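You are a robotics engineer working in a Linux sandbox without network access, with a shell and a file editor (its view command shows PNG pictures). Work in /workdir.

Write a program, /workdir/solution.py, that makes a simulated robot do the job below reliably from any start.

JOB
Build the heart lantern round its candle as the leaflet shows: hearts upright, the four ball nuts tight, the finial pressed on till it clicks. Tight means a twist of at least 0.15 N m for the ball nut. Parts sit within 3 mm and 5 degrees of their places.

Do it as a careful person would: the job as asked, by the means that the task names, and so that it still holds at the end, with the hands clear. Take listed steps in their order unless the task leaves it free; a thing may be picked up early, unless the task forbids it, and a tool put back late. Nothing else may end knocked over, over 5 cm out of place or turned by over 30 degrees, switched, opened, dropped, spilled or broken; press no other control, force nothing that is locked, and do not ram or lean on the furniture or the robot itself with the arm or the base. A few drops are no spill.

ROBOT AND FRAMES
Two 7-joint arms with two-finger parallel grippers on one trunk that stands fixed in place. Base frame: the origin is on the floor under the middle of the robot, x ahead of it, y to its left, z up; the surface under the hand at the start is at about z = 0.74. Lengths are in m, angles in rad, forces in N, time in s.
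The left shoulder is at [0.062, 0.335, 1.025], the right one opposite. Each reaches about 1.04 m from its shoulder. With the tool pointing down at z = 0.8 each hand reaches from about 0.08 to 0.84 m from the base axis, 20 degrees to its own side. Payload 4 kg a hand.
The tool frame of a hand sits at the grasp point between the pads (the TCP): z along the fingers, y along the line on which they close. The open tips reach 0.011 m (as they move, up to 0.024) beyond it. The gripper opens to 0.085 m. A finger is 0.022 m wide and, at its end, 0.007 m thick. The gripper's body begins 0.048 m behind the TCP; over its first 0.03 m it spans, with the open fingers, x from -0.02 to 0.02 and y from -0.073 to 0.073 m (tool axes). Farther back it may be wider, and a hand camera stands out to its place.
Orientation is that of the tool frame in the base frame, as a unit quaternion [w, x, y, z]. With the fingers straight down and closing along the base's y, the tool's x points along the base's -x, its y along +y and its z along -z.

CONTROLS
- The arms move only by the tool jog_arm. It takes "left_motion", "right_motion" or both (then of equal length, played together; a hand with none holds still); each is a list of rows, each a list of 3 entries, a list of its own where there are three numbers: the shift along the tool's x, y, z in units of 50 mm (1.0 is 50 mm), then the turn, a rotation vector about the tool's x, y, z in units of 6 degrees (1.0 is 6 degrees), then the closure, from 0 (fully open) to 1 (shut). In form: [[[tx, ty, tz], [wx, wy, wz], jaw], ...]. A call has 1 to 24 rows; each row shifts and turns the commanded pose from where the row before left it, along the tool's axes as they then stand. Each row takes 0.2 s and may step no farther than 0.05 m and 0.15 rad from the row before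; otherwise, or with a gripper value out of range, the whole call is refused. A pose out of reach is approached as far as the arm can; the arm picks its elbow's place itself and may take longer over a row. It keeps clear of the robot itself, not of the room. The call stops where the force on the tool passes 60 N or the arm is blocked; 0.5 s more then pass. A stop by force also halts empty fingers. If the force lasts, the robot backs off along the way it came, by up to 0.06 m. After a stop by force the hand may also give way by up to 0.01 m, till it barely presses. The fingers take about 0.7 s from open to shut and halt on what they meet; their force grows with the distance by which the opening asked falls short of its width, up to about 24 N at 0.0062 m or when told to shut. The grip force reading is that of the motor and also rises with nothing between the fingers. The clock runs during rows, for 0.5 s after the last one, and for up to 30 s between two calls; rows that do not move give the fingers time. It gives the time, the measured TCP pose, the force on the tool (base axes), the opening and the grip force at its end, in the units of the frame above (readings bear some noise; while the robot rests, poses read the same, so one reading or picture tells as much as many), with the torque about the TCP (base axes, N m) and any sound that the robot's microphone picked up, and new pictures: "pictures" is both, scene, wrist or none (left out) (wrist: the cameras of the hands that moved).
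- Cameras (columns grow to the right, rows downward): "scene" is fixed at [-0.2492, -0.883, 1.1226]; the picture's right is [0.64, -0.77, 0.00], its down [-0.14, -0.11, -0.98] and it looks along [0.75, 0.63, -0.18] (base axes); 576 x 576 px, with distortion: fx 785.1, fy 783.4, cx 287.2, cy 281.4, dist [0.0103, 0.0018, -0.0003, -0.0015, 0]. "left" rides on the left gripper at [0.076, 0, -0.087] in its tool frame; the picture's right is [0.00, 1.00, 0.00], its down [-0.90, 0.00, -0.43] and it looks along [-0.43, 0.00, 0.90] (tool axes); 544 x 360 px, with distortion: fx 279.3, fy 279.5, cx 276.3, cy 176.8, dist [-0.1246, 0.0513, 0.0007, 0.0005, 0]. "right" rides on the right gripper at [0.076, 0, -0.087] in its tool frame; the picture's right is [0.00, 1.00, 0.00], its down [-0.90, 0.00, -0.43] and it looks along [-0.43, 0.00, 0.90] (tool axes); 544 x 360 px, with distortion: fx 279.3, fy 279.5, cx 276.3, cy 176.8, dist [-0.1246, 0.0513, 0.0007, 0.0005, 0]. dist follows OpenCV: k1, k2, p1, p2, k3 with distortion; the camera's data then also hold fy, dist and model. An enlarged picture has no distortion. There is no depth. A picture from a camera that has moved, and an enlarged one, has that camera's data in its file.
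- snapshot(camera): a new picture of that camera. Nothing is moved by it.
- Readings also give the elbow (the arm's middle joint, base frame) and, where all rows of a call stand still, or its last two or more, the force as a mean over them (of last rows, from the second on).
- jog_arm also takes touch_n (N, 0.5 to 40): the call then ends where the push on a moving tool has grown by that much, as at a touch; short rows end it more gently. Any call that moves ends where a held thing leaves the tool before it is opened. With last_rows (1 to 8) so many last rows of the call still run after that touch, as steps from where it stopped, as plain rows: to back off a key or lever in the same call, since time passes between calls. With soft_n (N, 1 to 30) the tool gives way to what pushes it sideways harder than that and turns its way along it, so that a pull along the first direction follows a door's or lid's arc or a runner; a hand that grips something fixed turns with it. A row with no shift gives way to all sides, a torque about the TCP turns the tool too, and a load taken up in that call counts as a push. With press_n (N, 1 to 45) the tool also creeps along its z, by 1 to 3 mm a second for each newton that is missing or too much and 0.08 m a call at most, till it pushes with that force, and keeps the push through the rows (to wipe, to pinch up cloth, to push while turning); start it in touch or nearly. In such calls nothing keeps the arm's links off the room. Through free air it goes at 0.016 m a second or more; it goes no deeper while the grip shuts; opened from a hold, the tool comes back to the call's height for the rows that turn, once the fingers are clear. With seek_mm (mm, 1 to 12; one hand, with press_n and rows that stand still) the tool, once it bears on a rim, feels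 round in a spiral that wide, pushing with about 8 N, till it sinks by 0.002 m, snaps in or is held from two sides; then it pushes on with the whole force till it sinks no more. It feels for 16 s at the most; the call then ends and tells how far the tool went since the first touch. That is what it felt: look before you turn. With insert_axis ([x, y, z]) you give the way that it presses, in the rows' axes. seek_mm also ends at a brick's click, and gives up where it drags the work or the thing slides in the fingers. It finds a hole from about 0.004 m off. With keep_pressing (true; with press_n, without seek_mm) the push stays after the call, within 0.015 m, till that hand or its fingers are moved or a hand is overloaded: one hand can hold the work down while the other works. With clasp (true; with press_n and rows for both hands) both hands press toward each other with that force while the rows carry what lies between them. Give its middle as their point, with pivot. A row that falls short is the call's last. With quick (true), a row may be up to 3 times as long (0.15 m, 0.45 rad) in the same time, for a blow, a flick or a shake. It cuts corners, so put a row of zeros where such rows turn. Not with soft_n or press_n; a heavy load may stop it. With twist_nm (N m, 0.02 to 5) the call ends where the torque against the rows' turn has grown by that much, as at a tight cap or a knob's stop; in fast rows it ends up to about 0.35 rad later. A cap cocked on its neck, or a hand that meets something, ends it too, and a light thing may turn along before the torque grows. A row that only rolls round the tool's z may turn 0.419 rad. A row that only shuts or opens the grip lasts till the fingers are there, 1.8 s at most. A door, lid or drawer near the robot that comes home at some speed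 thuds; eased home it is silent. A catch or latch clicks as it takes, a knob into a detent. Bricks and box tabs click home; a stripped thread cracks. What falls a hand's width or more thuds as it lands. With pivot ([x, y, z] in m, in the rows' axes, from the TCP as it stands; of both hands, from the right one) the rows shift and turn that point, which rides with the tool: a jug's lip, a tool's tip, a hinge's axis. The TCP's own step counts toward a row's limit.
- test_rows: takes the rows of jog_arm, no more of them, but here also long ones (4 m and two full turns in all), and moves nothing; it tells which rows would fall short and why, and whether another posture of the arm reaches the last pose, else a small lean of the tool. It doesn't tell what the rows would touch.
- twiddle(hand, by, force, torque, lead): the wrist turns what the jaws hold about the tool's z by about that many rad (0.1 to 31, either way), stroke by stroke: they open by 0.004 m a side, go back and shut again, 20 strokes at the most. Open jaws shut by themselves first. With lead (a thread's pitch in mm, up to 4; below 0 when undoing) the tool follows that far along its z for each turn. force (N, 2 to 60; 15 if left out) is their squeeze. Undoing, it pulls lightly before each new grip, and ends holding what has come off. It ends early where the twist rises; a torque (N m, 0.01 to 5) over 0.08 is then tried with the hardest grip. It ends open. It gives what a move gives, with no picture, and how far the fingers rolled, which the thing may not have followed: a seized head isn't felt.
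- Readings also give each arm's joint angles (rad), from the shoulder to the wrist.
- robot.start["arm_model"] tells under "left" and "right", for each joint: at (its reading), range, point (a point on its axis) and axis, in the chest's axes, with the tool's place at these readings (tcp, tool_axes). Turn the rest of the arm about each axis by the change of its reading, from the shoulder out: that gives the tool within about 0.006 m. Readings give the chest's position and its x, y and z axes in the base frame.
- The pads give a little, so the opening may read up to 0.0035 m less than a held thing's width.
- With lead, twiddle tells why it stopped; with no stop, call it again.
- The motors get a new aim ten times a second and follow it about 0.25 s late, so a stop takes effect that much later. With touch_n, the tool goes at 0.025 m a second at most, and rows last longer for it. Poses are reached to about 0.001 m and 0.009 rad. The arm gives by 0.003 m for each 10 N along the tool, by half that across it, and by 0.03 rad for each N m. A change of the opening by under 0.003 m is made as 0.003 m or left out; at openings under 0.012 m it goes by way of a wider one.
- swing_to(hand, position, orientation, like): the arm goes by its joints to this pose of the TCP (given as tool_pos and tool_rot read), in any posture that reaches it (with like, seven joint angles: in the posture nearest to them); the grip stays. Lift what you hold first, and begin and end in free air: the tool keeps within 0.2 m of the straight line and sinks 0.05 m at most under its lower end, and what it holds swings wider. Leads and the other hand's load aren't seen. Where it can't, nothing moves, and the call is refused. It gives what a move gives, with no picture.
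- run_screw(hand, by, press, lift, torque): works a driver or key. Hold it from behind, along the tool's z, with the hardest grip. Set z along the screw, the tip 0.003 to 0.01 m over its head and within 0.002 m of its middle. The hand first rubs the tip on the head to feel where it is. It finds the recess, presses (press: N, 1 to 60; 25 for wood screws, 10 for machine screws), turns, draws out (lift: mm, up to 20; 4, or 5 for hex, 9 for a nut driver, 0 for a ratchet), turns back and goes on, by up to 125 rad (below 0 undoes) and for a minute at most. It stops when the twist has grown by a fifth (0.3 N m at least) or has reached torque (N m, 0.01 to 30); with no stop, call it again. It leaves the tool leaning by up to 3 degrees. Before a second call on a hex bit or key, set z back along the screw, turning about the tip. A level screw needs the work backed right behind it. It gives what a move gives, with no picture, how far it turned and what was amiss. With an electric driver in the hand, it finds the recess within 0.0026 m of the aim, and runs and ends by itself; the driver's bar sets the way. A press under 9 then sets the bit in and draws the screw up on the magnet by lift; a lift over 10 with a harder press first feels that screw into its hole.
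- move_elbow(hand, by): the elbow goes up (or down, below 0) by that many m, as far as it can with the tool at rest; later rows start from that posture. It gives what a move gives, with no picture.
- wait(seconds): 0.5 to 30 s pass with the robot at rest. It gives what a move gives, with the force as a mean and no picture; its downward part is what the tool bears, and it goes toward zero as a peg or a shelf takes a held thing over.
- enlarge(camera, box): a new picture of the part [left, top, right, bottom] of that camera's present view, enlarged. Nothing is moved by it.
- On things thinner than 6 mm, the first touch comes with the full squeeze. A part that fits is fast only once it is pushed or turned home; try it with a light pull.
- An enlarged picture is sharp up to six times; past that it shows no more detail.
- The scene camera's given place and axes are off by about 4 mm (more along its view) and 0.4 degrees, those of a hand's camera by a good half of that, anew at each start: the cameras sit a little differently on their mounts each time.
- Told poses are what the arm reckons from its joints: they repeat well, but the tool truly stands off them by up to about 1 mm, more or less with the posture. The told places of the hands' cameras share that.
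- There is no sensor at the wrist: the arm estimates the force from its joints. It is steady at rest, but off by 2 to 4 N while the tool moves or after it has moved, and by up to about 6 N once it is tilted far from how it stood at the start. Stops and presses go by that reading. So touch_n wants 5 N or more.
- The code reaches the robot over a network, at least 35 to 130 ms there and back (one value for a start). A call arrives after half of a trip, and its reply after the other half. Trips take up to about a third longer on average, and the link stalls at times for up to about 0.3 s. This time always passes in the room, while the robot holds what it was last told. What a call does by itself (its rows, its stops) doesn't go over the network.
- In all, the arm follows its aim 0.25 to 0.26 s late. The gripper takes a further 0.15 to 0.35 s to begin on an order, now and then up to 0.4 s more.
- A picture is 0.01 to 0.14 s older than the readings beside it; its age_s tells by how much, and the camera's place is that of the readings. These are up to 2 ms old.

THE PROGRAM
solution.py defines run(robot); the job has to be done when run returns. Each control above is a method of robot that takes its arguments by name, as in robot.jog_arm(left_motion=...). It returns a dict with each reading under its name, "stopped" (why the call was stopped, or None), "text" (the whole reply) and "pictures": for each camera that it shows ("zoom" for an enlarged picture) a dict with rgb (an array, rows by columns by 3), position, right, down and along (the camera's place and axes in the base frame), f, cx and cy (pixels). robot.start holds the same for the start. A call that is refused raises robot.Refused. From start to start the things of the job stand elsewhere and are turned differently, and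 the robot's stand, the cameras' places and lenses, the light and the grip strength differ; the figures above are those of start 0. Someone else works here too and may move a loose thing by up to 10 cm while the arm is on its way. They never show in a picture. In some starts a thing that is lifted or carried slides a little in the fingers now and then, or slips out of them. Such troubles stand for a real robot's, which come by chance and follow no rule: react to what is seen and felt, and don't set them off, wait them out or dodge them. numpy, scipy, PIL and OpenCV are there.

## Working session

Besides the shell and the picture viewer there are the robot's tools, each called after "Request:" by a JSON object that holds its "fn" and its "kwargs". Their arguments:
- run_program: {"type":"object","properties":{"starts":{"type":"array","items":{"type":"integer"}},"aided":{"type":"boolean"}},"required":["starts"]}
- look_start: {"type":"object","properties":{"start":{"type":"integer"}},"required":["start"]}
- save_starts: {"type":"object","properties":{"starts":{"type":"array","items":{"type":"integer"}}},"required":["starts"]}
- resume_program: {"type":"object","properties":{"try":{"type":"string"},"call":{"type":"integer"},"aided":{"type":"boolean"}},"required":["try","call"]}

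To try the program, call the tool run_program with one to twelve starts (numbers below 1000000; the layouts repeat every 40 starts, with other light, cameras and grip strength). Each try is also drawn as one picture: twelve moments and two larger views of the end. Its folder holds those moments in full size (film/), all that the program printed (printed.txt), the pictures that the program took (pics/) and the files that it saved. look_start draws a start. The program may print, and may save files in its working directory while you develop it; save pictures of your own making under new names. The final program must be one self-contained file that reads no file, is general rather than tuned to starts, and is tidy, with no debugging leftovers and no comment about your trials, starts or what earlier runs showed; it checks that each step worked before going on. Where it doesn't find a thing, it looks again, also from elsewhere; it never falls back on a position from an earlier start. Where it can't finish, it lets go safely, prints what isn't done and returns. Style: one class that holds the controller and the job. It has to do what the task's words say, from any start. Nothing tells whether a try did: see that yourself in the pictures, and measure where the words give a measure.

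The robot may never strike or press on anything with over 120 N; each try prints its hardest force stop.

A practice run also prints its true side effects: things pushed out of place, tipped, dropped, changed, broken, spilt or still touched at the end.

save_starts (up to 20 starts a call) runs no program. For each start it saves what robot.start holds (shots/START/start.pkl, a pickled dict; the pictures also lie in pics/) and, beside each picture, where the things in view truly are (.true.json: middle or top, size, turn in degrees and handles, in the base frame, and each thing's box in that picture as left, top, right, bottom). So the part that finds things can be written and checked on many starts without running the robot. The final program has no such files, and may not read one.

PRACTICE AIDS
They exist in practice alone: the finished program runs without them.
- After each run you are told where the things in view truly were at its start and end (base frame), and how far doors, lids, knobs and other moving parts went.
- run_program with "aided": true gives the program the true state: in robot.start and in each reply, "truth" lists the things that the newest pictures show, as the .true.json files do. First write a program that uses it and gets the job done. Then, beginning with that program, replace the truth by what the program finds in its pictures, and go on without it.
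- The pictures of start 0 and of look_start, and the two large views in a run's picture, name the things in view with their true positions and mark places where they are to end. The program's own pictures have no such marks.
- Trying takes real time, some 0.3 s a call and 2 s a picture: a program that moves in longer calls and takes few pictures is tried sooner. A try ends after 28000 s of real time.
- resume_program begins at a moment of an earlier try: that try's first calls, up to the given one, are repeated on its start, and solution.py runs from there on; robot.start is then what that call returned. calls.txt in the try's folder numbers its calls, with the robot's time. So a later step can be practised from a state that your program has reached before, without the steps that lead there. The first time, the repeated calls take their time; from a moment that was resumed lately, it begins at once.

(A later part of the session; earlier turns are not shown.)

```bash
cd /workdir && cat src/30_motion.py src/40_vision.py
```

```text
class LanternBuilder:
    """The controller and the job."""

    def __init__(self, robot):
        self.robot = robot
        self.reading = dict(robot.start)
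        self.bias = {hand: np.zeros(3) for hand in HANDS}
        self.aim = {hand: self.tool(hand) for hand in HANDS}
        self.jaw = {hand: 0.0 for hand in HANDS}
        self.mount = {hand: np.eye(4) for hand in HANDS}
        self.seen = dict(self.aim)
        self.held = {hand: None for hand in HANDS}
        self.things = []
        self.fixtures = []
        self.shunned = []
        self.wall = np.inf
        self.done = []
        chest = frame(self.reading["chest position"], np.array(self.reading["chest axes"]).T)
        model = self.reading["arm_model"]
        self.shoulder = {hand: apply(chest, model[hand]["point"][1]) for hand in HANDS}
        chain = np.array(model["left"]["point"][1::2] + [model["left"]["tcp"]])
        self.links = np.linalg.norm(np.diff(chain, axis=0), axis=1)

    # ------------------------------------------------------------ readings

    def call(self, control, **arguments):
        reply = getattr(self.robot, control)(**arguments)
        self.reading.update(reply)
        return reply

    def tool(self, hand):
        w, x, y, z = self.reading[hand + "_tool_rot"]
        return frame(self.reading[hand + "_tool_pos"] + self.bias[hand], Rotation.from_quat([x, y, z, w]).as_matrix())

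    def width(self, hand):
        return self.reading[hand + "_grip_width"]

    def force(self, hand):
        return np.array(self.reading[hand + "_contact_force"])

    # ------------------------------------------------------------ reach and room

    def stretch(self, hand, pose):
        """From the shoulder to the wrist."""
        return apply(pose, -self.links[2] * UP) - self.shoulder[hand]

    def posture(self, hand, pose):
        """The joint angles that reach a pose with the elbow up."""
        upper, fore = self.links[:2]
        way = self.stretch(hand, pose)
        length = np.clip(np.linalg.norm(way), upper - fore + MM, upper + fore - MM)
        heading = np.arctan2(way[1], way[0])
        bend = np.arccos((length ** 2 - upper ** 2 - fore ** 2) / (2 * upper * fore))
        lift = (np.arctan2(np.hypot(*way[:2]), way[2])
                - np.arccos((upper ** 2 + length ** 2 - fore ** 2) / (2 * upper * length)))
        wrist = (turn(heading * UP) @ turn([0, lift + bend, 0])).T @ pose[:3, :3]
        side = 1 if hand == "left" else -1
        return np.array([-side * heading, lift, 0, bend, side * np.arctan2(wrist[1, 2], wrist[0, 2]),
                         tilt_of(wrist), side * np.arctan2(-wrist[2, 1], wrist[2, 0])])

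    def slack(self, hand, pose):
        """How much farther the wrist could reach."""
        return self.links[:2].sum() - 0.011 - np.linalg.norm(self.stretch(hand, pose))

    def reaches(self, hand, pose):
        wrist = backed(pose, self.links[2])[:2, 3]
        if self.slack(hand, pose) < 0 or wrist[0] < 0.15 or np.linalg.norm(wrist - self.shoulder[OTHER[hand]][:2]) < 0.17:
            return False
        joints = abs(self.posture(hand, pose))
        return joints[3] < 2.3 and joints[4] < 2.0 and 0.3 < joints[5] < 1.9 and joints[6] < 2.65

    def strain(self, hand, pose):
        """How awkward a pose is for the wrist: rolled far, nearly straight, bent far, or near the wall or the trunk."""
        sway, bend, roll = abs(self.posture(hand, pose)[4:])
        least = min(bend, self.posture(hand, raised(pose, 0.08))[5] + 0.1)
        x, y, _ = backed(pose, self.links[2])[:3, 3]
        near = max(6 * (y - self.wall + 0.16), 3 * (0.25 - x))
        return 0.02 * roll + 0.5 * np.maximum([roll - 2.3, 0.55 - least, bend - 1.7, sway - 1.6, near], 0).sum()

    def leaned(self, hand, pose):
        """The pose with the wrist leant toward the shoulder, or set more upright, as far as the arm demands."""
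        for _ in range(60):
            sway, bend = abs(self.posture(hand, pose)[4:6])
            if self.slack(hand, pose) < 0:
                axis = np.cross(pose[:3, 2], pose[:3, 3] - self.shoulder[hand])
            elif (sway > 2.05 or not 0.28 < bend < 1.95) and tilt_of(pose) < 150 * DEG:
                axis = np.cross(pose[:3, 2], -UP)
            else:
                break
            pose = frame(pose[:3, 3], turn(axis / np.linalg.norm(axis) * DEG) @ pose[:3, :3])
        return pose

    def obstacles(self, without=()):
        """(pose, solid) of all that stands about."""
        skipped = [*without, *self.held.values()]
        return self.fixtures + [(thing.pose, solid) for thing in self.things
                                if not thing.lost and not any(thing is other for other in skipped)
                                for solid in SOLIDS[thing.kind]]

    def body(self, width, thing=None):
        """Points on the hand and on what it holds, also once that has slid down, in the tool frame."""
        points = [filling(solid) for solid in hand_solids(width)]
        if thing:
            points += [apply(raised(thing.grip, slide), skin(thing.kind)) for slide in (0, 0.02)]
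        return np.vstack(points)

    def clearance(self, poses, body, without=(), enough=0.03):
        """The least distance between a body at these poses and the things about."""
        points = np.vstack([apply(pose, body) for pose in poses])
        least = enough
        for pose, solid in self.obstacles(without):
            middle, size = apply(pose, solid[0]), abs(pose[:3, :3]) @ solid[1] + enough
            near = points[points[:, 2] < middle[2] + size[2]]
            near = near[(abs(near - middle) < size).all(1)]
            if len(near):
                least = min(least, distance(near, pose, solid).min())
        return least

    # ------------------------------------------------------------ moving

    def between(self, hand, start, goal, step):
        """Poses from start to goal; the wrist rolls the way that its joint allows."""
        def split(pose):
            lean = align(-UP, pose[:3, 2])
            return np.r_[pose[:3, 3], turn_of(lean), yaw_of(lean.T @ pose[:3, :3])]

        first, change = split(start), split(goal) - split(start)
        short = wrap(change[6])
        for roll in (short, short - np.copysign(2 * np.pi, short)):
            change[6] = roll
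            count = int(max(np.linalg.norm(change[:3]) / step,
                            (np.linalg.norm(change[3:6]) + abs(roll)) / min(0.13, 6 * step))) + 1
            path = [frame(p[:3], turn(p[3:6]) @ turn(p[6] * UP) @ np.diag([1, -1, -1]))
                    for p in first + np.outer(np.arange(1, count + 1) / count, change)]
            wrist = [self.reading[hand + "_joint angles"][6]]
            wrist += [self.posture(hand, pose)[6] for pose in path]
            if abs(short) < 0.1 or abs(np.unwrap(wrist)[-1]) < np.pi:
                break
        return path

    def follow(self, hand, path, rest=0, **options):
        """Runs through the poses; gives the last reply."""
        rows, first = [], self.aim[hand]
        last = first
        for pose in list(path) + [path[-1]] * rest:
            change = inverse(last) @ pose
            shift, spin = change[:3, 3], turn_of(change)
            parts = int(max(np.linalg.norm(shift) / 0.0495, np.linalg.norm(spin) / 0.148)) + 1
            rows += [[(turn(-spin * k / parts) @ shift / parts / 0.05).tolist(),
                      (spin / parts / (6 * DEG)).tolist(), self.jaw[hand]] for k in range(parts)]
            last = pose
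        for row in range(0, len(rows), 24):
            reply = self.call("jog_arm", **{hand + "_motion": rows[row:row + 24]}, **options)
            if reply["stopped"]:
                break
        if reply["stopped"]:
            way = last[:3, 3] - first[:3, 3]
            last = blend(first, last, (self.tool(hand) - first)[:3, 3] @ way / max(way @ way, 1e-9))
        shift, spin = gap(last, self.tool(hand))
        self.aim[hand] = self.tool(hand) if shift > 0.008 or spin > 3 * DEG or "press_n" in options else last
        self.check_hold(hand, reply)
        return reply

    def check_hold(self, hand, reply):
        """Notices when the held thing has slipped from the fingers."""
        thing = self.held[hand]
        gone = self.width(hand) < MM or "left the tool" in (reply["stopped"] or "")
        if thing and gone and self.jaw[hand] == 1 and not thing.built:
            thing.pose, thing.lost, self.held[hand] = self.aim[hand] @ thing.grip, True, None
            raise Trouble(f"the {thing.kind} slipped from the fingers")

    def move(self, hand, goal, step=0.03, rest=0, **options):
        return self.follow(hand, self.between(hand, self.aim[hand], goal, step), rest, **options)

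    def route(self, hand, start, goal, body):
        """Poses from over the start to over the goal, off the wall and at the lowest height that clears everything."""
        for height in np.arange(max(start[2, 3], goal[2, 3]), 1.2, 0.02):
            over = [raised(pose, height - pose[2, 3]) for pose in (start, goal)]
            across = [self.leaned(hand, pose) for pose in over[:1] + self.between(hand, *over, 0.04)]
            across = [frame([0, min(0, self.wall - 0.02 - apply(pose, body)[:, 1].max()), 0]) @ pose for pose in across]
            low = apart(start, goal) > 0.04 and min(apply(pose, body)[:, 2].min() for pose in across) < TABLE + 0.115
            if not low and self.clearance(across, body) > 0.016:
                return over, across[1:]
        raise Trouble(f"there is no free way for the {hand} hand")

    def raise_elbow(self, hand):
        """Rolling the tool swings the elbow out, toward the wall or the other arm."""
        aside = np.cross(self.stretch(hand, self.aim[hand]), UP)
        swung = abs((self.reading[hand + "_elbow"] - self.shoulder[hand]) @ aside) > 0.08 * np.linalg.norm(aside)
        if swung and self.posture(hand, self.aim[hand])[1] > 0.1:
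            self.call("move_elbow", hand=hand, by=0.2)

    def travel(self, hand, goal):
        """Up, across and down to the goal."""
        start, thing = self.aim[hand], self.held[hand]
        over, across = self.route(hand, start, goal, self.body(self.width(hand), thing))
        legs = [self.between(hand, start, over[0], 0.035), across, over[1:] + self.between(hand, over[1], goal, 0.03)]
        for leg in legs:
            leg = np.array([self.leaned(hand, pose) for pose in leg])
            if abs(leg[-1] - self.aim[hand]).max() < 1e-6:
                continue
            spin = sum(gap(a, b)[1] for a, b in zip(leg, leg[1:]))
            for piece in np.array_split(leg, int(spin / 0.75) + 1 if hand == "left" else 1):
                if self.follow(hand, piece, rest=1)["stopped"]:
                    raise Trouble(f"the {hand} hand was stopped on its way")
                self.raise_elbow(hand)
        shift, spin = gap(self.leaned(hand, goal), self.tool(hand))
        if shift > 0.008 or spin > 3 * DEG:
            raise Trouble(f"the {hand} hand didn't get to its place")

    def approach(self, hand, pose):
        """Goes as near to a pose as the wall and the things under it allow."""
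        body = self.body(self.width(hand))
        pose = frame([0, min(0, self.wall - 0.025 - apply(pose, body)[:, 1].max()), 0]) @ pose
        while pose[2, 3] < 1.15 and self.clearance([self.leaned(hand, pose)], body) < 0.018:
            pose = raised(pose, 0.02)
        self.travel(hand, pose)

    def set_jaw(self, hand, width):
        """Opens or shuts the fingers; gives the opening that they come to."""
        self.jaw[hand] = float(np.clip(1 - width / OPENING, 0, 1))
        self.follow(hand, [self.aim[hand]])
        return self.width(hand)

    def use(self, hand):
        """Takes the other hand out of the way."""
        self.park(OTHER[hand])

    def park(self, hand):
        self.travel(hand, downward([0.45, 1.15 * self.shoulder[hand][1], 1.08], np.pi))


    # ------------------------------------------------------------ pictures

    def view_of(self, hand, picture):
        axes = np.column_stack([picture["right"], picture["down"], picture["along"]])
        told = frame(picture["position"], Rotation.from_matrix(axes).as_matrix())
        return SimpleNamespace(
            hand=hand, rgb=np.asarray(picture["rgb"], np.float32), told=told, eye=told @ self.mount[hand],
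            tool=told @ inverse(CAMERA), width=self.width(hand), layers={},
            focus=np.array([picture["f"], picture.get("fy", picture["f"])]),
            middle=np.array([picture["cx"], picture["cy"]]), bend=np.array(picture.get("dist", [0] * 5)))

    def heed(self, view):
        """A picture tells the tool's place more finely than the readings; the aim is drawn toward it."""
        hand = view.hand
        self.seen[hand] = view.tool
        self.bias[hand] = view.tool[:3, 3] - self.reading[hand + "_tool_pos"]
        shift, spin = gap(self.aim[hand], view.tool)
        self.aim[hand] = blend(self.aim[hand], view.tool, 1 if shift > 1.5 * MM or spin > DEG else 0.3)
        return view

    def look(self, hand):
        return self.heed(self.view_of(hand, self.call("snapshot", camera=hand)["pictures"][hand]))

    def look_at(self, hand, points, margin=0.006):
        """A picture of the hand's camera, enlarged round the points."""
        whole = self.view_of(hand, self.robot.start["pictures"][hand])
        eye = self.tool(hand) @ CAMERA @ self.mount[hand]
        size = np.array(whole.rgb.shape[1::-1])
        around = np.vstack([points + margin * way for way in (*np.eye(3), *-np.eye(3))])
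        pixels = np.clip(self.project(whole, around, eye), 0, size)
        half = np.clip((np.ptp(pixels, axis=0) / size).max(), 1 / 6, 1) * size / 2
        middle = np.clip((pixels.min(0) + pixels.max(0)) / 2, half, size - half)
        box = [int(round(value)) for value in (*(middle - half), *(middle + half))]
        return self.heed(self.view_of(hand, self.call("enlarge", camera=hand, box=box)["pictures"]["zoom"]))

    @staticmethod
    def project(view, points, eye=None, bent=True):
        local = apply(inverse(view.eye if eye is None else eye), points)
        x, y = np.moveaxis(np.clip(local[..., :2] / np.maximum(local[..., 2:], MM), -3, 3), -1, 0)
        k1, k2, p1, p2, k3 = view.bend * bent
        r2 = x * x + y * y
        gain = 1 + r2 * (k1 + r2 * (k2 + r2 * k3))
        return np.stack([x * gain + 2 * p1 * x * y + p2 * (r2 + 2 * x * x),
                         y * gain + 2 * p2 * x * y + p1 * (r2 + 2 * y * y)], -1) * view.focus + view.middle

    @staticmethod
    def layers(view, colour):
        if colour not in view.layers:
            view.layers[colour] = [cv2.GaussianBlur(view.rgb @ np.float32(mix), (0, 0), 0.9)
                                   for mix in COLOURS[colour]]
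        return view.layers[colour]

    def visible(self, view, points, covers=()):
        """Which points are in the picture, behind neither the fingers nor the given solids."""
        pixels, size = self.project(view, points), np.array(view.rgb.shape[1::-1])
        seen = ((pixels > 3) & (pixels < size - 4)).all(-1)
        for solid in hand_solids(view.width)[6:] + hand_solids(view.width)[:1]:
            seen[seen] = ~shadowed(view.eye[:3, 3], points[seen], view.tool, solid, 1.5 * MM)
        for pose, solid in covers:
            seen[seen] = ~shadowed(view.eye[:3, 3], points[seen], pose, solid, 0.7 * MM)
        return seen

    # ------------------------------------------------------------ fitting outlines to pictures

    def contour(self, view, clouds, pose, covers, spacing):
        """The points of an outline that are in view, their pixels, and the outline's direction in the picture."""
        clouds = [apply(pose, cloud) for cloud in clouds]
        points, tangents = trace(clouds, [self.project(view, cloud, bent=False) for cloud in clouds], spacing)
        seen = slice(None) if covers is None else self.visible(view, points, covers)
        pixels = self.project(view, points[seen])
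        along = self.project(view, (points + tangents)[seen]) - pixels
        return points[seen], pixels, along / np.maximum(np.linalg.norm(along, axis=1), 1e-9)[:, None]

    def edges(self, view, outlines, pose, reach, covers):
        """Looks across the outlines for edges: rows of point, normal, pixel found, scale, strength."""
        rows = [np.zeros((0, 9))]
        for clouds, colour, sense in outlines:
            points, pixels, along = self.contour(view, clouds, pose, covers, 5)
            if not len(points):
                continue
            normals = along[:, ::-1] * [1, -1]
            scale = apply(inverse(view.eye), points)[:, 2] / view.focus[0]
            extent = np.ceil(max(reach / np.median(scale), 2.5))
            steps = np.arange(-extent - 1.5, extent + 1.6, 0.5)
            across = pixels[:, None] + steps[:, None] * normals[:, None]
            profile = np.array([
                sum(map_coordinates(layer, (across + k * along[:, None]).T[::-1], order=1, mode="nearest").T
                    for k in (-1.5, 0, 1.5)) / 3 for layer in self.layers(view, colour)])
            slope, steps = profile[..., :-4] - profile[..., 4:], steps[2:-2]
            slope = (slope * sense if sense else abs(slope)).max(0)
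            peaks = (slope[:, 1:-1] >= slope[:, :-2]) & (slope[:, 1:-1] > slope[:, 2:])
            liking = peaks * np.sqrt(np.maximum(slope[:, 1:-1], 0)) * np.exp(-(steps[1:-1] / extent) ** 2)
            best, row = liking.argmax(1) + 1, np.arange(len(points))
            low, top, high = (slope[row, best + k] for k in (-1, 0, 1))
            offset = steps[best] + 0.25 * np.clip((low - high) / np.minimum(low - 2 * top + high, -1e-6), -1, 1)
            rows.append(np.column_stack([apply(inverse(pose), points), normals, pixels + offset[:, None] * normals,
                                         scale, top * (liking.max(1) > 0)]))
        return np.vstack(rows)

    def fit(self, views, outlines, pose, play, pivot=None, reach=0.004, covers=(), calibrate=False):
        """Fits outlines to pictures. play is how far (mm, degrees) the pose may be off along and about
        the pivot's axes. Gives the pose and the share of the outline in view that was found."""
        pivot = frame(pose[:3, 3]) if pivot is None else pivot
        play = np.r_[play, [2.5, 2.5, 2.5, 0.3, 0.3, 0.3] if calibrate else [0] * 6] * np.repeat([MM, DEG] * 2, 3)
        free, relative = play > 0, inverse(pivot) @ pose

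        def unpack(values):
            change = np.zeros(12)
            change[free] = values * play[free]
            return pivot @ frame(change[:3], turn(change[3:6])) @ relative, frame(change[6:9], turn(change[9:]))

        def misses(values, found):
            trial, mount = unpack(values)
            return np.concatenate([
                ((self.project(view, apply(trial, rows[:, :3]), view.told @ mount if calibrate else None)
                  - rows[:, 5:7]) * rows[:, 3:5]).sum(1) * rows[:, 7] for view, rows in zip(views, found)])

        def cost(values, found, slop):
            miss = misses(values, found) / slop
            return np.r_[np.sign(miss) * np.sqrt(np.log1p(miss ** 2) * 40 * len(views) / len(miss)), values]

        values = np.zeros(free.sum())
        for extent in np.geomspace(reach, 0.8 * MM, 5):
            rows = [self.edges(view, outlines, pose, extent, covers) for view in views]
            found = [part[part[:, 8] > 5] for part in rows]
            if sum(map(len, found)) < 8:
                return pose, 0.0
            values = least_squares(cost, values, args=(found, extent / 3), max_nfev=12).x
            pose, mount = unpack(values)
            if calibrate:
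                self.mount[views[0].hand] = mount
                for view in views:
                    view.eye = view.told @ mount
        tolerance = np.maximum(0.5 * MM, 0.8 * np.concatenate([part[:, 7] for part in found]))
        return pose, np.sum(abs(misses(values, found)) < tolerance) / sum(map(len, rows))

    def edge_maps(self, view, colour, sense, shrink):
        """For each of 16 directions, where the shrunk picture has an edge that runs that way."""
        slope = steepest([cv2.resize(layer, None, fx=shrink, fy=shrink, interpolation=cv2.INTER_AREA).T
                          for layer in self.layers(view, colour)]).T
        ridge = np.maximum(abs(slope) - 0.8 * cv2.GaussianBlur(abs(slope), (0, 0), 2.5), 0)
        facing = np.sin(np.angle(slope) - np.arange(16)[:, None, None] * np.pi / 8)
        maps = ridge ** 2 / (ridge ** 2 + 2.5) * np.maximum(facing * sense if sense else abs(facing), 0) ** 8
        return np.array([np.pad(cv2.dilate(layer, np.ones((3, 3))) + 0.2 * layer, 1) / 1.2 for layer in np.float32(maps)])

    def match(self, views, outlines, poses, shifts, cell, covers=None):
        """How much of the outlines lies within a cell of an edge, in enlarged pictures: for each pose and shift."""
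        shifts = np.broadcast_to(np.float32(shifts), (len(poses), *np.shape(shifts)[-2:]))
        scores, weights = np.zeros(shifts.shape[:2]), np.full((len(poses), 1), 1e-9)
        for view in views:
            pixel = np.linalg.norm(view.eye[:3, 3] - poses[0][:3, 3]) / view.focus[0]
            shrink = min(1.5 * pixel / cell, 1)
            lens = np.array([[view.focus[0], 0, view.middle[0] + 0.5], [0, view.focus[1], view.middle[1] + 0.5],
                             [0, 0, 1]]) * [[shrink], [shrink], [1]] @ view.eye[:3, :3].T
            maps = {kind: self.edge_maps(view, *kind, shrink) for kind in {outline[1:] for outline in outlines}}
            for (k, pose), (clouds, *kind) in product(enumerate(poses), outlines):
                points, _, along = self.contour(view, clouds, pose, covers, max(2.5 * cell / pixel, 6))
                way = np.rint(np.arctan2(along[:, 1], along[:, 0]) * 8 / np.pi).astype(int) % 16
                x, y, z = np.float32(lens @ (points - view.eye[:3, 3]).T)[:, None] + np.float32(
                    lens @ shifts[k].T)[..., None]
                layers = maps[tuple(kind)]
                found = layers[way, np.int32(np.clip(y / z + 1, 0, layers.shape[1] - 1)),
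                               np.int32(np.clip(x / z + 1, 0, layers.shape[2] - 1))]
                scores[k] += found.sum(1) / np.sqrt(len(points) + 1)
                weights[k] += len(points) / np.sqrt(len(points) + 1)
        return scores / weights

    def redness(self, view):
        """For each pixel: 1 where it is red, below 0 where it isn't, and 0 on the fingers and on known things."""
        field = np.where(self.layers(view, "red")[0] > 0.12 * view.rgb.sum(-1), 1, -0.5).astype(np.float32)
        known = [(thing.pose, solid) for thing in self.things for solid in SOLIDS[thing.kind]
                 if not (thing.lost or thing.kind.endswith(("rack", "base")))]
        for pose, (middle, half, _) in known + [(view.tool, solid) for solid in hand_solids(view.width)[6:]]:
            points = apply(pose, middle + lattice(*[(-1, 1)] * 3) * (half + 0.003))
            if apply(inverse(view.eye), points)[:, 2].min() > 0.01:
                cv2.fillConvexPoly(field, cv2.convexHull(np.int32(self.project(view, points, bent=False))), 0)
        return cv2.GaussianBlur(field, (0, 0), 2)

    def fit_red_patch(self, views, place):
        """The pose, if any, near a place at which a panel covers the red that nothing else explains."""
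        fields = [self.redness(view) for view in views]
        face = lattice(np.linspace(-47, 47, 10), [0], np.linspace(-61, 61, 12)) * MM

        def loss(values):
            middles, turns = values[:3].T, Rotation.from_rotvec(values[3:].T).as_matrix()
            points = middles[:, None] + face @ turns.transpose(0, 2, 1)
            height = points[..., 2] - self.surface(points)
            total = 3000 * np.maximum(-height, 0).mean(1) + 300 * np.maximum(height.min(1) - 0.006, 0)
            for view, field in zip(views, fields):
                sight = view.eye[:3, 3] - middles
                area = abs((sight * turns[:, :, 1]).sum(1)) / np.linalg.norm(sight, axis=1) ** 3
                total -= area * cv2.remap(field, np.float32(self.project(view, points)), None, cv2.INTER_LINEAR).mean(1)
            return total

        bounds = [(at - 0.2, at + 0.2) for at in place] + [(TABLE, TABLE + 0.2)] + [(-2.2, 2.2)] * 3
        best = differential_evolution(loss, bounds, strategy="rand1bin", maxiter=250, popsize=25, tol=0.003,
                                      mutation=(0.3, 0.8), recombination=0.9, seed=0, polish=False,
                                      updating="deferred", vectorized=True)
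        return [frame(best.x[:3], turn(best.x[3:])) @ frame(-0.064 * UP)] if best.fun < -0.5 else []

    def face_up(self, views, kind, pose):
        """Which way round a panel lies within its outline, by its hearts; None if they aren't seen."""
        poses = [pose @ frame(0.064 * UP, np.diag([x, x * z, z])) @ frame(-0.064 * UP) for x in (1, -1) for z in (1, -1)]
        fields = [self.redness(view) for view in views]
        red = [np.mean([cv2.remap(field, np.float32(self.project(view, apply(pose, HEARTS[kind])))[None], None,
                                  cv2.INTER_LINEAR) for view, field in zip(views, fields)]) for pose in poses]
        return poses[np.argmin(red)] if min(red) < 0.3 else None

    def search(self, views, outlines, stance, yaws, low, high, covers=(), cell=0.002):
        """Tries outlines, posed as in stance and turned by each yaw, all over a level area.
        Gives the places, how well each matches, and the best yaw for each."""
        outlines = [([apply(stance, cloud) for cloud in clouds], *rest) for clouds, *rest in outlines
                    if rest[0] == outlines[0][1]]
        traces = [trace(clouds, [cloud[:, :2] / cell for cloud in clouds], 1) for clouds, _, _ in outlines]
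        size = int(max(np.hypot(*points[:, :2].T).max() for points, _ in traces) / cell) + 2
        xs, ys = (np.arange(a - size * cell, b + size * cell, cell) for a, b in zip(low, high))
        grid = np.stack(np.meshgrid(xs, ys, [traces[0][0][:, 2].mean()], indexing="ij"), -1)[:, :, 0]
        _, colour, sense = outlines[0]
        field, weight = 0, 0
        for view in views:
            pixels = np.float32(self.project(view, grid))
            seen = cv2.resize(np.float32(self.visible(view, grid[::3, ::3], covers)), grid.shape[1::-1])
            slope = steepest([cv2.GaussianBlur(cv2.remap(layer, pixels, None, cv2.INTER_LINEAR,
                                                         borderMode=cv2.BORDER_REPLICATE), (0, 0), 0.9)
                              for layer in self.layers(view, colour)])
            field = field + seen * abs(slope) / (abs(slope) + 4) * np.exp(1j * np.angle(slope) * (1 if sense else 2))
            weight = weight + seen
        field = field / np.maximum(weight, 1)
        scores = []
        for yaw in yaws:
            kernel = np.zeros((2 * size + 1,) * 2, complex)
            for (points, tangents), (_, _, sense) in zip(traces, outlines):
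                place = (points[:, 0] + 1j * points[:, 1]) * np.exp(1j * yaw) / cell + size * (1 + 1j)
                inward = np.exp(1j * (np.arctan2(tangents[:, 1], tangents[:, 0]) + yaw + np.pi / 2))
                np.add.at(kernel, (np.rint(place.real).astype(int), np.rint(place.imag).astype(int)),
                          inward * sense if sense else inward ** 2)
            kernel /= sum(len(points) for points, _ in traces)
            scores.append(sum(cv2.matchTemplate(np.float32(part(field)), np.float32(part(kernel)), cv2.TM_CCORR)
                              for part in (np.real, np.imag)))
        return grid[size:-size, size:-size, :2], np.max(scores, 0), np.array(yaws)[np.argmax(scores, 0)]
```

```bash
cd /workdir && cat src/50_find.py
```

```text
    # ------------------------------------------------------------ finding things

    def all(self, *kinds):
        return [thing for thing in self.things if thing.kind in kinds]

    def one(self, kind):
        return self.all(kind)[0]

    def add(self, kind, seat, on=None):
        """Lists a thing; its seat is its pose on what it stands on, or in the room."""
        pose = on.pose @ seat if on else seat
        self.things.append(SimpleNamespace(kind=kind, pose=pose, seat=seat, on=on, grip=None,
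                                           built=None, lost=False))

    def put(self, thing, pose):
        """Notes where a thing is, and with it all that stands on it."""
        thing.pose = pose
        for other in self.things:
            if other.on is thing:
                other.pose = pose @ other.seat

    def surface(self, places):
        """The height of the table, a rack, or the lantern's base or roof under these places."""
        height = np.full(np.shape(places)[:-1], TABLE)
        for thing in self.all("post rack", "panel rack", "base", "roof"):
            if thing.kind.endswith("rack") or thing.built and not thing.lost:
                half = SOLIDS[thing.kind][0][1]
                local = (np.asarray(places)[..., :2] - thing.pose[:2, 3]) @ thing.pose[:2, :2]
                height = np.maximum(height, (abs(local) < half[:2]).all(-1) * (thing.pose[2, 3] + 2 * half[2]))
        return height

    def find(self, kind, views, low, high, count=1):
        """The poses of up to so many things of a kind that rest in an area."""
        stance, yaws = STANCES.get(kind, frame()), np.array(YAWS.get(kind, [0])) * DEG
        others, rows = self.obstacles(), []
        area = np.stack(np.meshgrid(*np.linspace(low, high, 60).T), -1)
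        for level in np.unique(self.surface(area)):
            part = area[self.surface(area) == level]
            places, scores, best = self.search(views, OUTLINES[kind], raised(stance, level), yaws,
                                               part.min(0) - 0.015, part.max(0) + 0.015, others)
            good = (scores > MATCH.get(kind, 0.5)) & (self.surface(places) == level)
            rows.append(np.column_stack([places[good], np.full(good.sum(), level), best[good], scores[good]]))
        rows, poses = np.vstack(rows), []
        while len(poses) < count:
            for pose, solid in others:
                rows = rows[distance(rows[:, :3] + 0.008 * UP, pose, solid) > 0.003]
            if not len(rows):
                break
            best = rows[rows[:, 4].argmax()]
            poses.append(frame(best[:3], yaw=best[3]) @ stance)
            others = [(poses[-1], solid) for solid in SOLIDS.get(kind, [])]
        return poses

    def hover(self, hand, x, y):
        """Goes high over the table, with the camera straight down."""
        self.travel(hand, downward([x, y, 1.11], np.pi, -25.5 * DEG))

    def sweep(self, attempt):
        """Pictures of the whole table, from other places with each attempt."""
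        x, shift = ((0.56, 0), (0.48, -0.07), (0.62, -0.04))[attempt]
        views = []
        for hand, ys in (("right", (-0.36, -0.14)), ("left", (0.44, 0.25, 0.06))):
            self.use(hand)
            for y in ys:
                self.hover(hand, x, y + shift)
                views.append(self.look(hand))
        return views

    def survey(self):
        """Finds the table's edge, the racks, the leaflet and all parts, and sets up the cameras."""
        views = []
        for attempt in range(3):
            views += self.sweep(attempt)
            missing = self.take_stock(views)
            if not missing:
                break
        else:
            raise Trouble(f"the {missing} wasn't found")
        for hand in HANDS:
            self.calibrate(hand)
        for view in views:
            view.eye = view.told @ self.mount[view.hand]
        for rack in self.all("post rack", "panel rack"):
            self.put(rack, self.fit(views, OUTLINES[rack.kind], rack.pose, (5, 5, 0, 0, 0, 2), reach=0.007,
                                    covers=self.obstacles([rack]))[0])

    def take_stock(self, views):
        """Lists the things in these pictures; gives the first kind that is missing."""
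        self.things, self.fixtures = [], []
        edge = self.find("table", views, (0.2, -0.02), (0.55, 0.02))
        if not edge:
            return "table"
        self.front = edge[0][0, 3]
        for kind, low, high in (("panel rack", (self.front + 0.12, -0.6), (0.8, -0.15)),
                                ("post rack", (self.front + 0.12, 0.05), (0.8, 0.55)),
                                ("leaflet", (self.front + 0.385, -0.15), (self.front + 0.47, 0.15))):
            poses = self.find(kind, views, low, high)
            if not poses:
                return kind
            self.add(kind, poses[0])
        for y in (-0.087, -0.029, 0.029, 0.087):
            self.add("post", frame([0.1, y, 0.003], yaw=np.pi / 2), self.one("post rack"))
        for x, y, colour in ((0.0675, -0.064, "red"), (0.0675, 0.064, "pink"),
                             (0.1225, 0.064, "red"), (0.1225, -0.064, "pink")):
            self.add(colour + " panel", frame([x, y, 0.003], yaw=-np.pi / 2), self.one("panel rack"))
        rack, table = self.one("panel rack").pose[:2, 3], ((self.front, -0.55), (0.9, 0.65))
        for kind, count in (("roof", 1), ("base", 1), ("cup", 1), ("candle", 1), ("finial", 1), ("nut", 4)):
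            poses = self.find(kind, views, *((rack - 0.1, rack + 0.1) if kind == "roof" else table), count)
            if len(poses) < count:
                return kind
            for pose in poses:
                self.add(kind, pose)
        self.wall = max(0.54, self.one("post rack").pose[1, 3] + 0.28)
        self.fixtures = [(frame([self.front, 0, TABLE]), block((0, 900), (-900, 900), (-50, 0))),
                         (frame([0, self.wall, TABLE]), block((0, 1200), (0, 200), (0, 900)))]
        return None

    def calibrate(self, hand):
        """Finds how the camera sits on the hand, from views of the base from several sides."""
        base = self.one("base")
        self.use(hand)
        for _ in range(3):
            views = []
            for yaw, pitch, shift in ((180, -25, (0.07, 0.03)), (100, 0, (0.02, 0.04)), (180, 0, (0.03, -0.04)),
                                      (260, 0, (0.02, -0.04))):
                pose = downward(base.pose[:3, 3] + 0.2 * UP, yaw * DEG, pitch * DEG) @ frame([-shift[0], shift[1], 0])
                while self.slack(hand, pose) < 0:
                    pose[:2, 3] -= 0.02 * self.stretch(hand, pose)[:2]
                self.travel(hand, pose)
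                views.append(self.look_at(hand, apply(base.pose, square(80, 18))))
            pose, share = self.fit(views, OUTLINES["base"], base.pose, (5, 5, 0, 0, 0, 3), reach=0.007,
                                   covers=self.obstacles([base]), calibrate=True)
            if share > 0.78:
                base.pose = pose
                return
            self.mount[hand] = np.eye(4)
            self.recover(base)
            self.use(hand)
        raise Trouble(f"the {hand} camera couldn't be set up")

    def locate(self, views, kind, pose, yaws, shifts, cell, covers=None):
        """Which of a pose's turns and shifts matches the pictures best: (score, pose)."""
        poses = [frame(pose[:3, 3], turn(yaw * DEG * UP) @ pose[:3, :3]) for yaw in yaws]
        scores = self.match(views, outlines_of(kind, pose), poses, shifts, cell, covers)
        liking = scores - 0.002 / cell * np.linalg.norm(shifts, axis=1) * (covers is not None)
        k, j = np.unravel_index(liking.argmax(), scores.shape)
        return scores[k, j], frame(shifts[j]) @ poses[k]

    def spot(self, hand, thing, radius=0.012):
        """Looks closely at a thing where it is thought to be, and notes where it is."""
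        outlines, play = outlines_of(thing.kind, thing.pose), play_of(thing.kind, thing.pose)
        top, held = np.vstack(outlines[0][0]), self.held[hand]
        view = self.look_at(hand, apply(thing.pose, top), radius + 0.005)
        covers = self.obstacles([thing])
        if held:
            covers += [(view.tool @ held.grip, solid) for solid in SOLIDS[held.kind]]
        cell = np.clip(np.ptp(top, axis=0).max() / 44, 0.5 * MM, 1.2 * MM)
        score, pose = self.locate([view], thing.kind, thing.pose, np.unique(np.arange(-3, 4) * play[5]),
                                  lattice(*[span(radius, cell)] * 2, [0]), cell, covers)
        pose, share = self.fit([view], outlines, pose, play, reach=2.5 * cell, covers=covers)
        if min(score, share) < 0.45:
            thing.lost = True
            raise Trouble(f"the {thing.kind} isn't where it was")
        if thing.on and not (thing.built and thing.kind == "post"):
            change = pose @ inverse(thing.pose) if thing.kind == "roof" else frame((pose - thing.pose)[:3, 3])
            self.put(thing.on, change @ thing.on.pose)
        self.put(thing, pose)

    def landmark(self):
        """The part by which the lantern is found: its base or, once that is on, its roof."""
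        return self.one("roof" if self.one("roof").built else "base")

    def free_hand(self, place):
        """The empty hand nearest to a place, with the other one out of its way."""
        hand = min(HANDS, key=lambda hand: abs(self.shoulder[hand][1] - place[1]) + bool(self.held[hand]))
        self.use(hand)
        return hand

    def scan(self, kind, place):
        """Poses round about a place at which a thing of this kind may be."""
        hand, views = self.free_hand(place), []
        for dx, dy in ((-0.05, -0.12), (-0.15, 0), (-0.05, 0.12)):
            self.hover(hand, np.clip(place[0] + dx, 0.42, 0.6), np.clip(place[1] + dy, -0.45, 0.44))
            views.append(self.look_at(hand, apply(frame([*place, TABLE]), square(160, 80 * (kind in LYING)))))
        if kind not in LYING:
            return self.find(kind, views, place - 0.16, place + 0.16)
        places = lattice(*[span(0.18, 0.003)] * 2, [0]) + [*place, 0]
        places[:, 2] = self.surface(places)
        places = np.unique(np.vstack([places, np.minimum(places, [9, 9, TABLE + 0.003])]), axis=0)
        for pose, solid in self.obstacles():
            places = places[distance(places + 0.05 * UP, pose, solid) > 0.006]
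        stances = [(frame(), UPRIGHT_YAWS[kind])]
        if kind not in PANELS:
            stances += [(lying(kind, slope * DEG), range(0, 360, 4)) for slope in (0, -14, 14, -35, 35, 60)]
        matches = [self.locate(views, kind, frame([*place, TABLE]) @ stance, yaws, places - [*place, TABLE], 0.003)
                   for stance, yaws in stances]
        poses = [pose for score, pose in sorted(matches, key=lambda match: -match[0])[:2] if score > 0.5]
        return self.fit_red_patch(views, place) + poses if kind in PANELS else poses

    def confirm(self, kind, pose):
        """Looks closely from three sides at where a thing may be; gives its pose, or None."""
        cloud, views = apply(pose, skin(kind)), []
        x, y, _ = cloud.mean(0)
        hand, covers = self.free_hand((x, y)), self.obstacles()
        place = [max(x, 0.35), y, max(cloud[:, 2].max() + 0.11, 0.95)]
        for swing in (-1.3, 0, 1.3):
            self.approach(hand, downward(place, np.pi + swing) @ frame([0.02, 0, 0]))
            views.append(self.look_at(hand, cloud, 0.012))
        if fallen(kind, pose):
            middle = middle_of(kind, pose)
            if kind in PANELS:
                starts, play = self.fit_red_patch(views, (x, y)), (5, 5, 5, 4, 4, 4)
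            else:
                starts, play = [middle @ frame(rotation=turn([0, np.pi, 0])) @ inverse(middle) @ pose], (5, 5, 5, 7, 4, 0)
            pose, share = max((self.fit(views, FALLEN[kind], start, play, middle_of(kind, start), 0.008, covers)
                               for start in (pose, *starts)), key=lambda fit: fit[1])
        else:
            pose, play = frame(pose[:3, 3], yaw=yaw_of(pose)) if kind in LYING else pose, play_of(kind, pose)
            yaws = np.add.outer(np.arange(-3, 4) * play[5], (0, 90, 180, 270) if kind == "post" else 0)
            score, pose = self.locate(views, kind, pose, np.unique(yaws),
                                      lattice(*[span(0.007, MM)] * 2, span(0.012, 2 * MM)), MM, covers)
            pose, share = self.fit(views, OUTLINES[kind], pose, play + (0, 0, 3, 0, 0, 0), reach=0.003, covers=covers)
            share = min(score, share)
        twin = any(gap(other.pose, pose)[0] < 0.012 for other in self.things
                   if SOLIDS[other.kind] is SOLIDS[kind] and not other.lost)
        if share < (0.65 if fallen(kind, pose) else 0.5) or twin:
            return None
        return self.face_up(views, kind, pose) if kind in PANELS else pose

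    def hunt(self, thing):
        """The pose of a lost thing; it is looked for round about, and then all over the table."""
        last = thing.pose[:2, 3]
        places = sorted(lattice(self.front + np.array([0.1, 0.32]), span(0.44, 0.22)),
                        key=lambda place: np.linalg.norm(place - last))
        for place in [last, *places]:
            for guess in self.scan(thing.kind, place):
                if (pose := self.confirm(thing.kind, guess)) is not None:
                    return pose
        raise Stuck(f"the {thing.kind} wasn't found again")

    def recover(self, thing):
        """Finds a thing again. What has come out of the lantern has to be built in anew."""
        whole = thing is self.landmark() or thing.kind == "base"
        if thing.built and not whole:
            self.recover(self.landmark())
        thing.lost = True
        pose = self.confirm(thing.kind, thing.pose) if thing.built else None
        if thing.built and whole:
            self.put(self.one("base"), (self.hunt(thing) if pose is None else pose)
                     @ inverse(thing.pose) @ self.one("base").pose)
        elif pose is None:
            self.done = [step for step in self.done if step != thing.built]
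            thing.on, thing.built = None, None
            self.put(thing, self.hunt(thing))
        thing.lost = False
```

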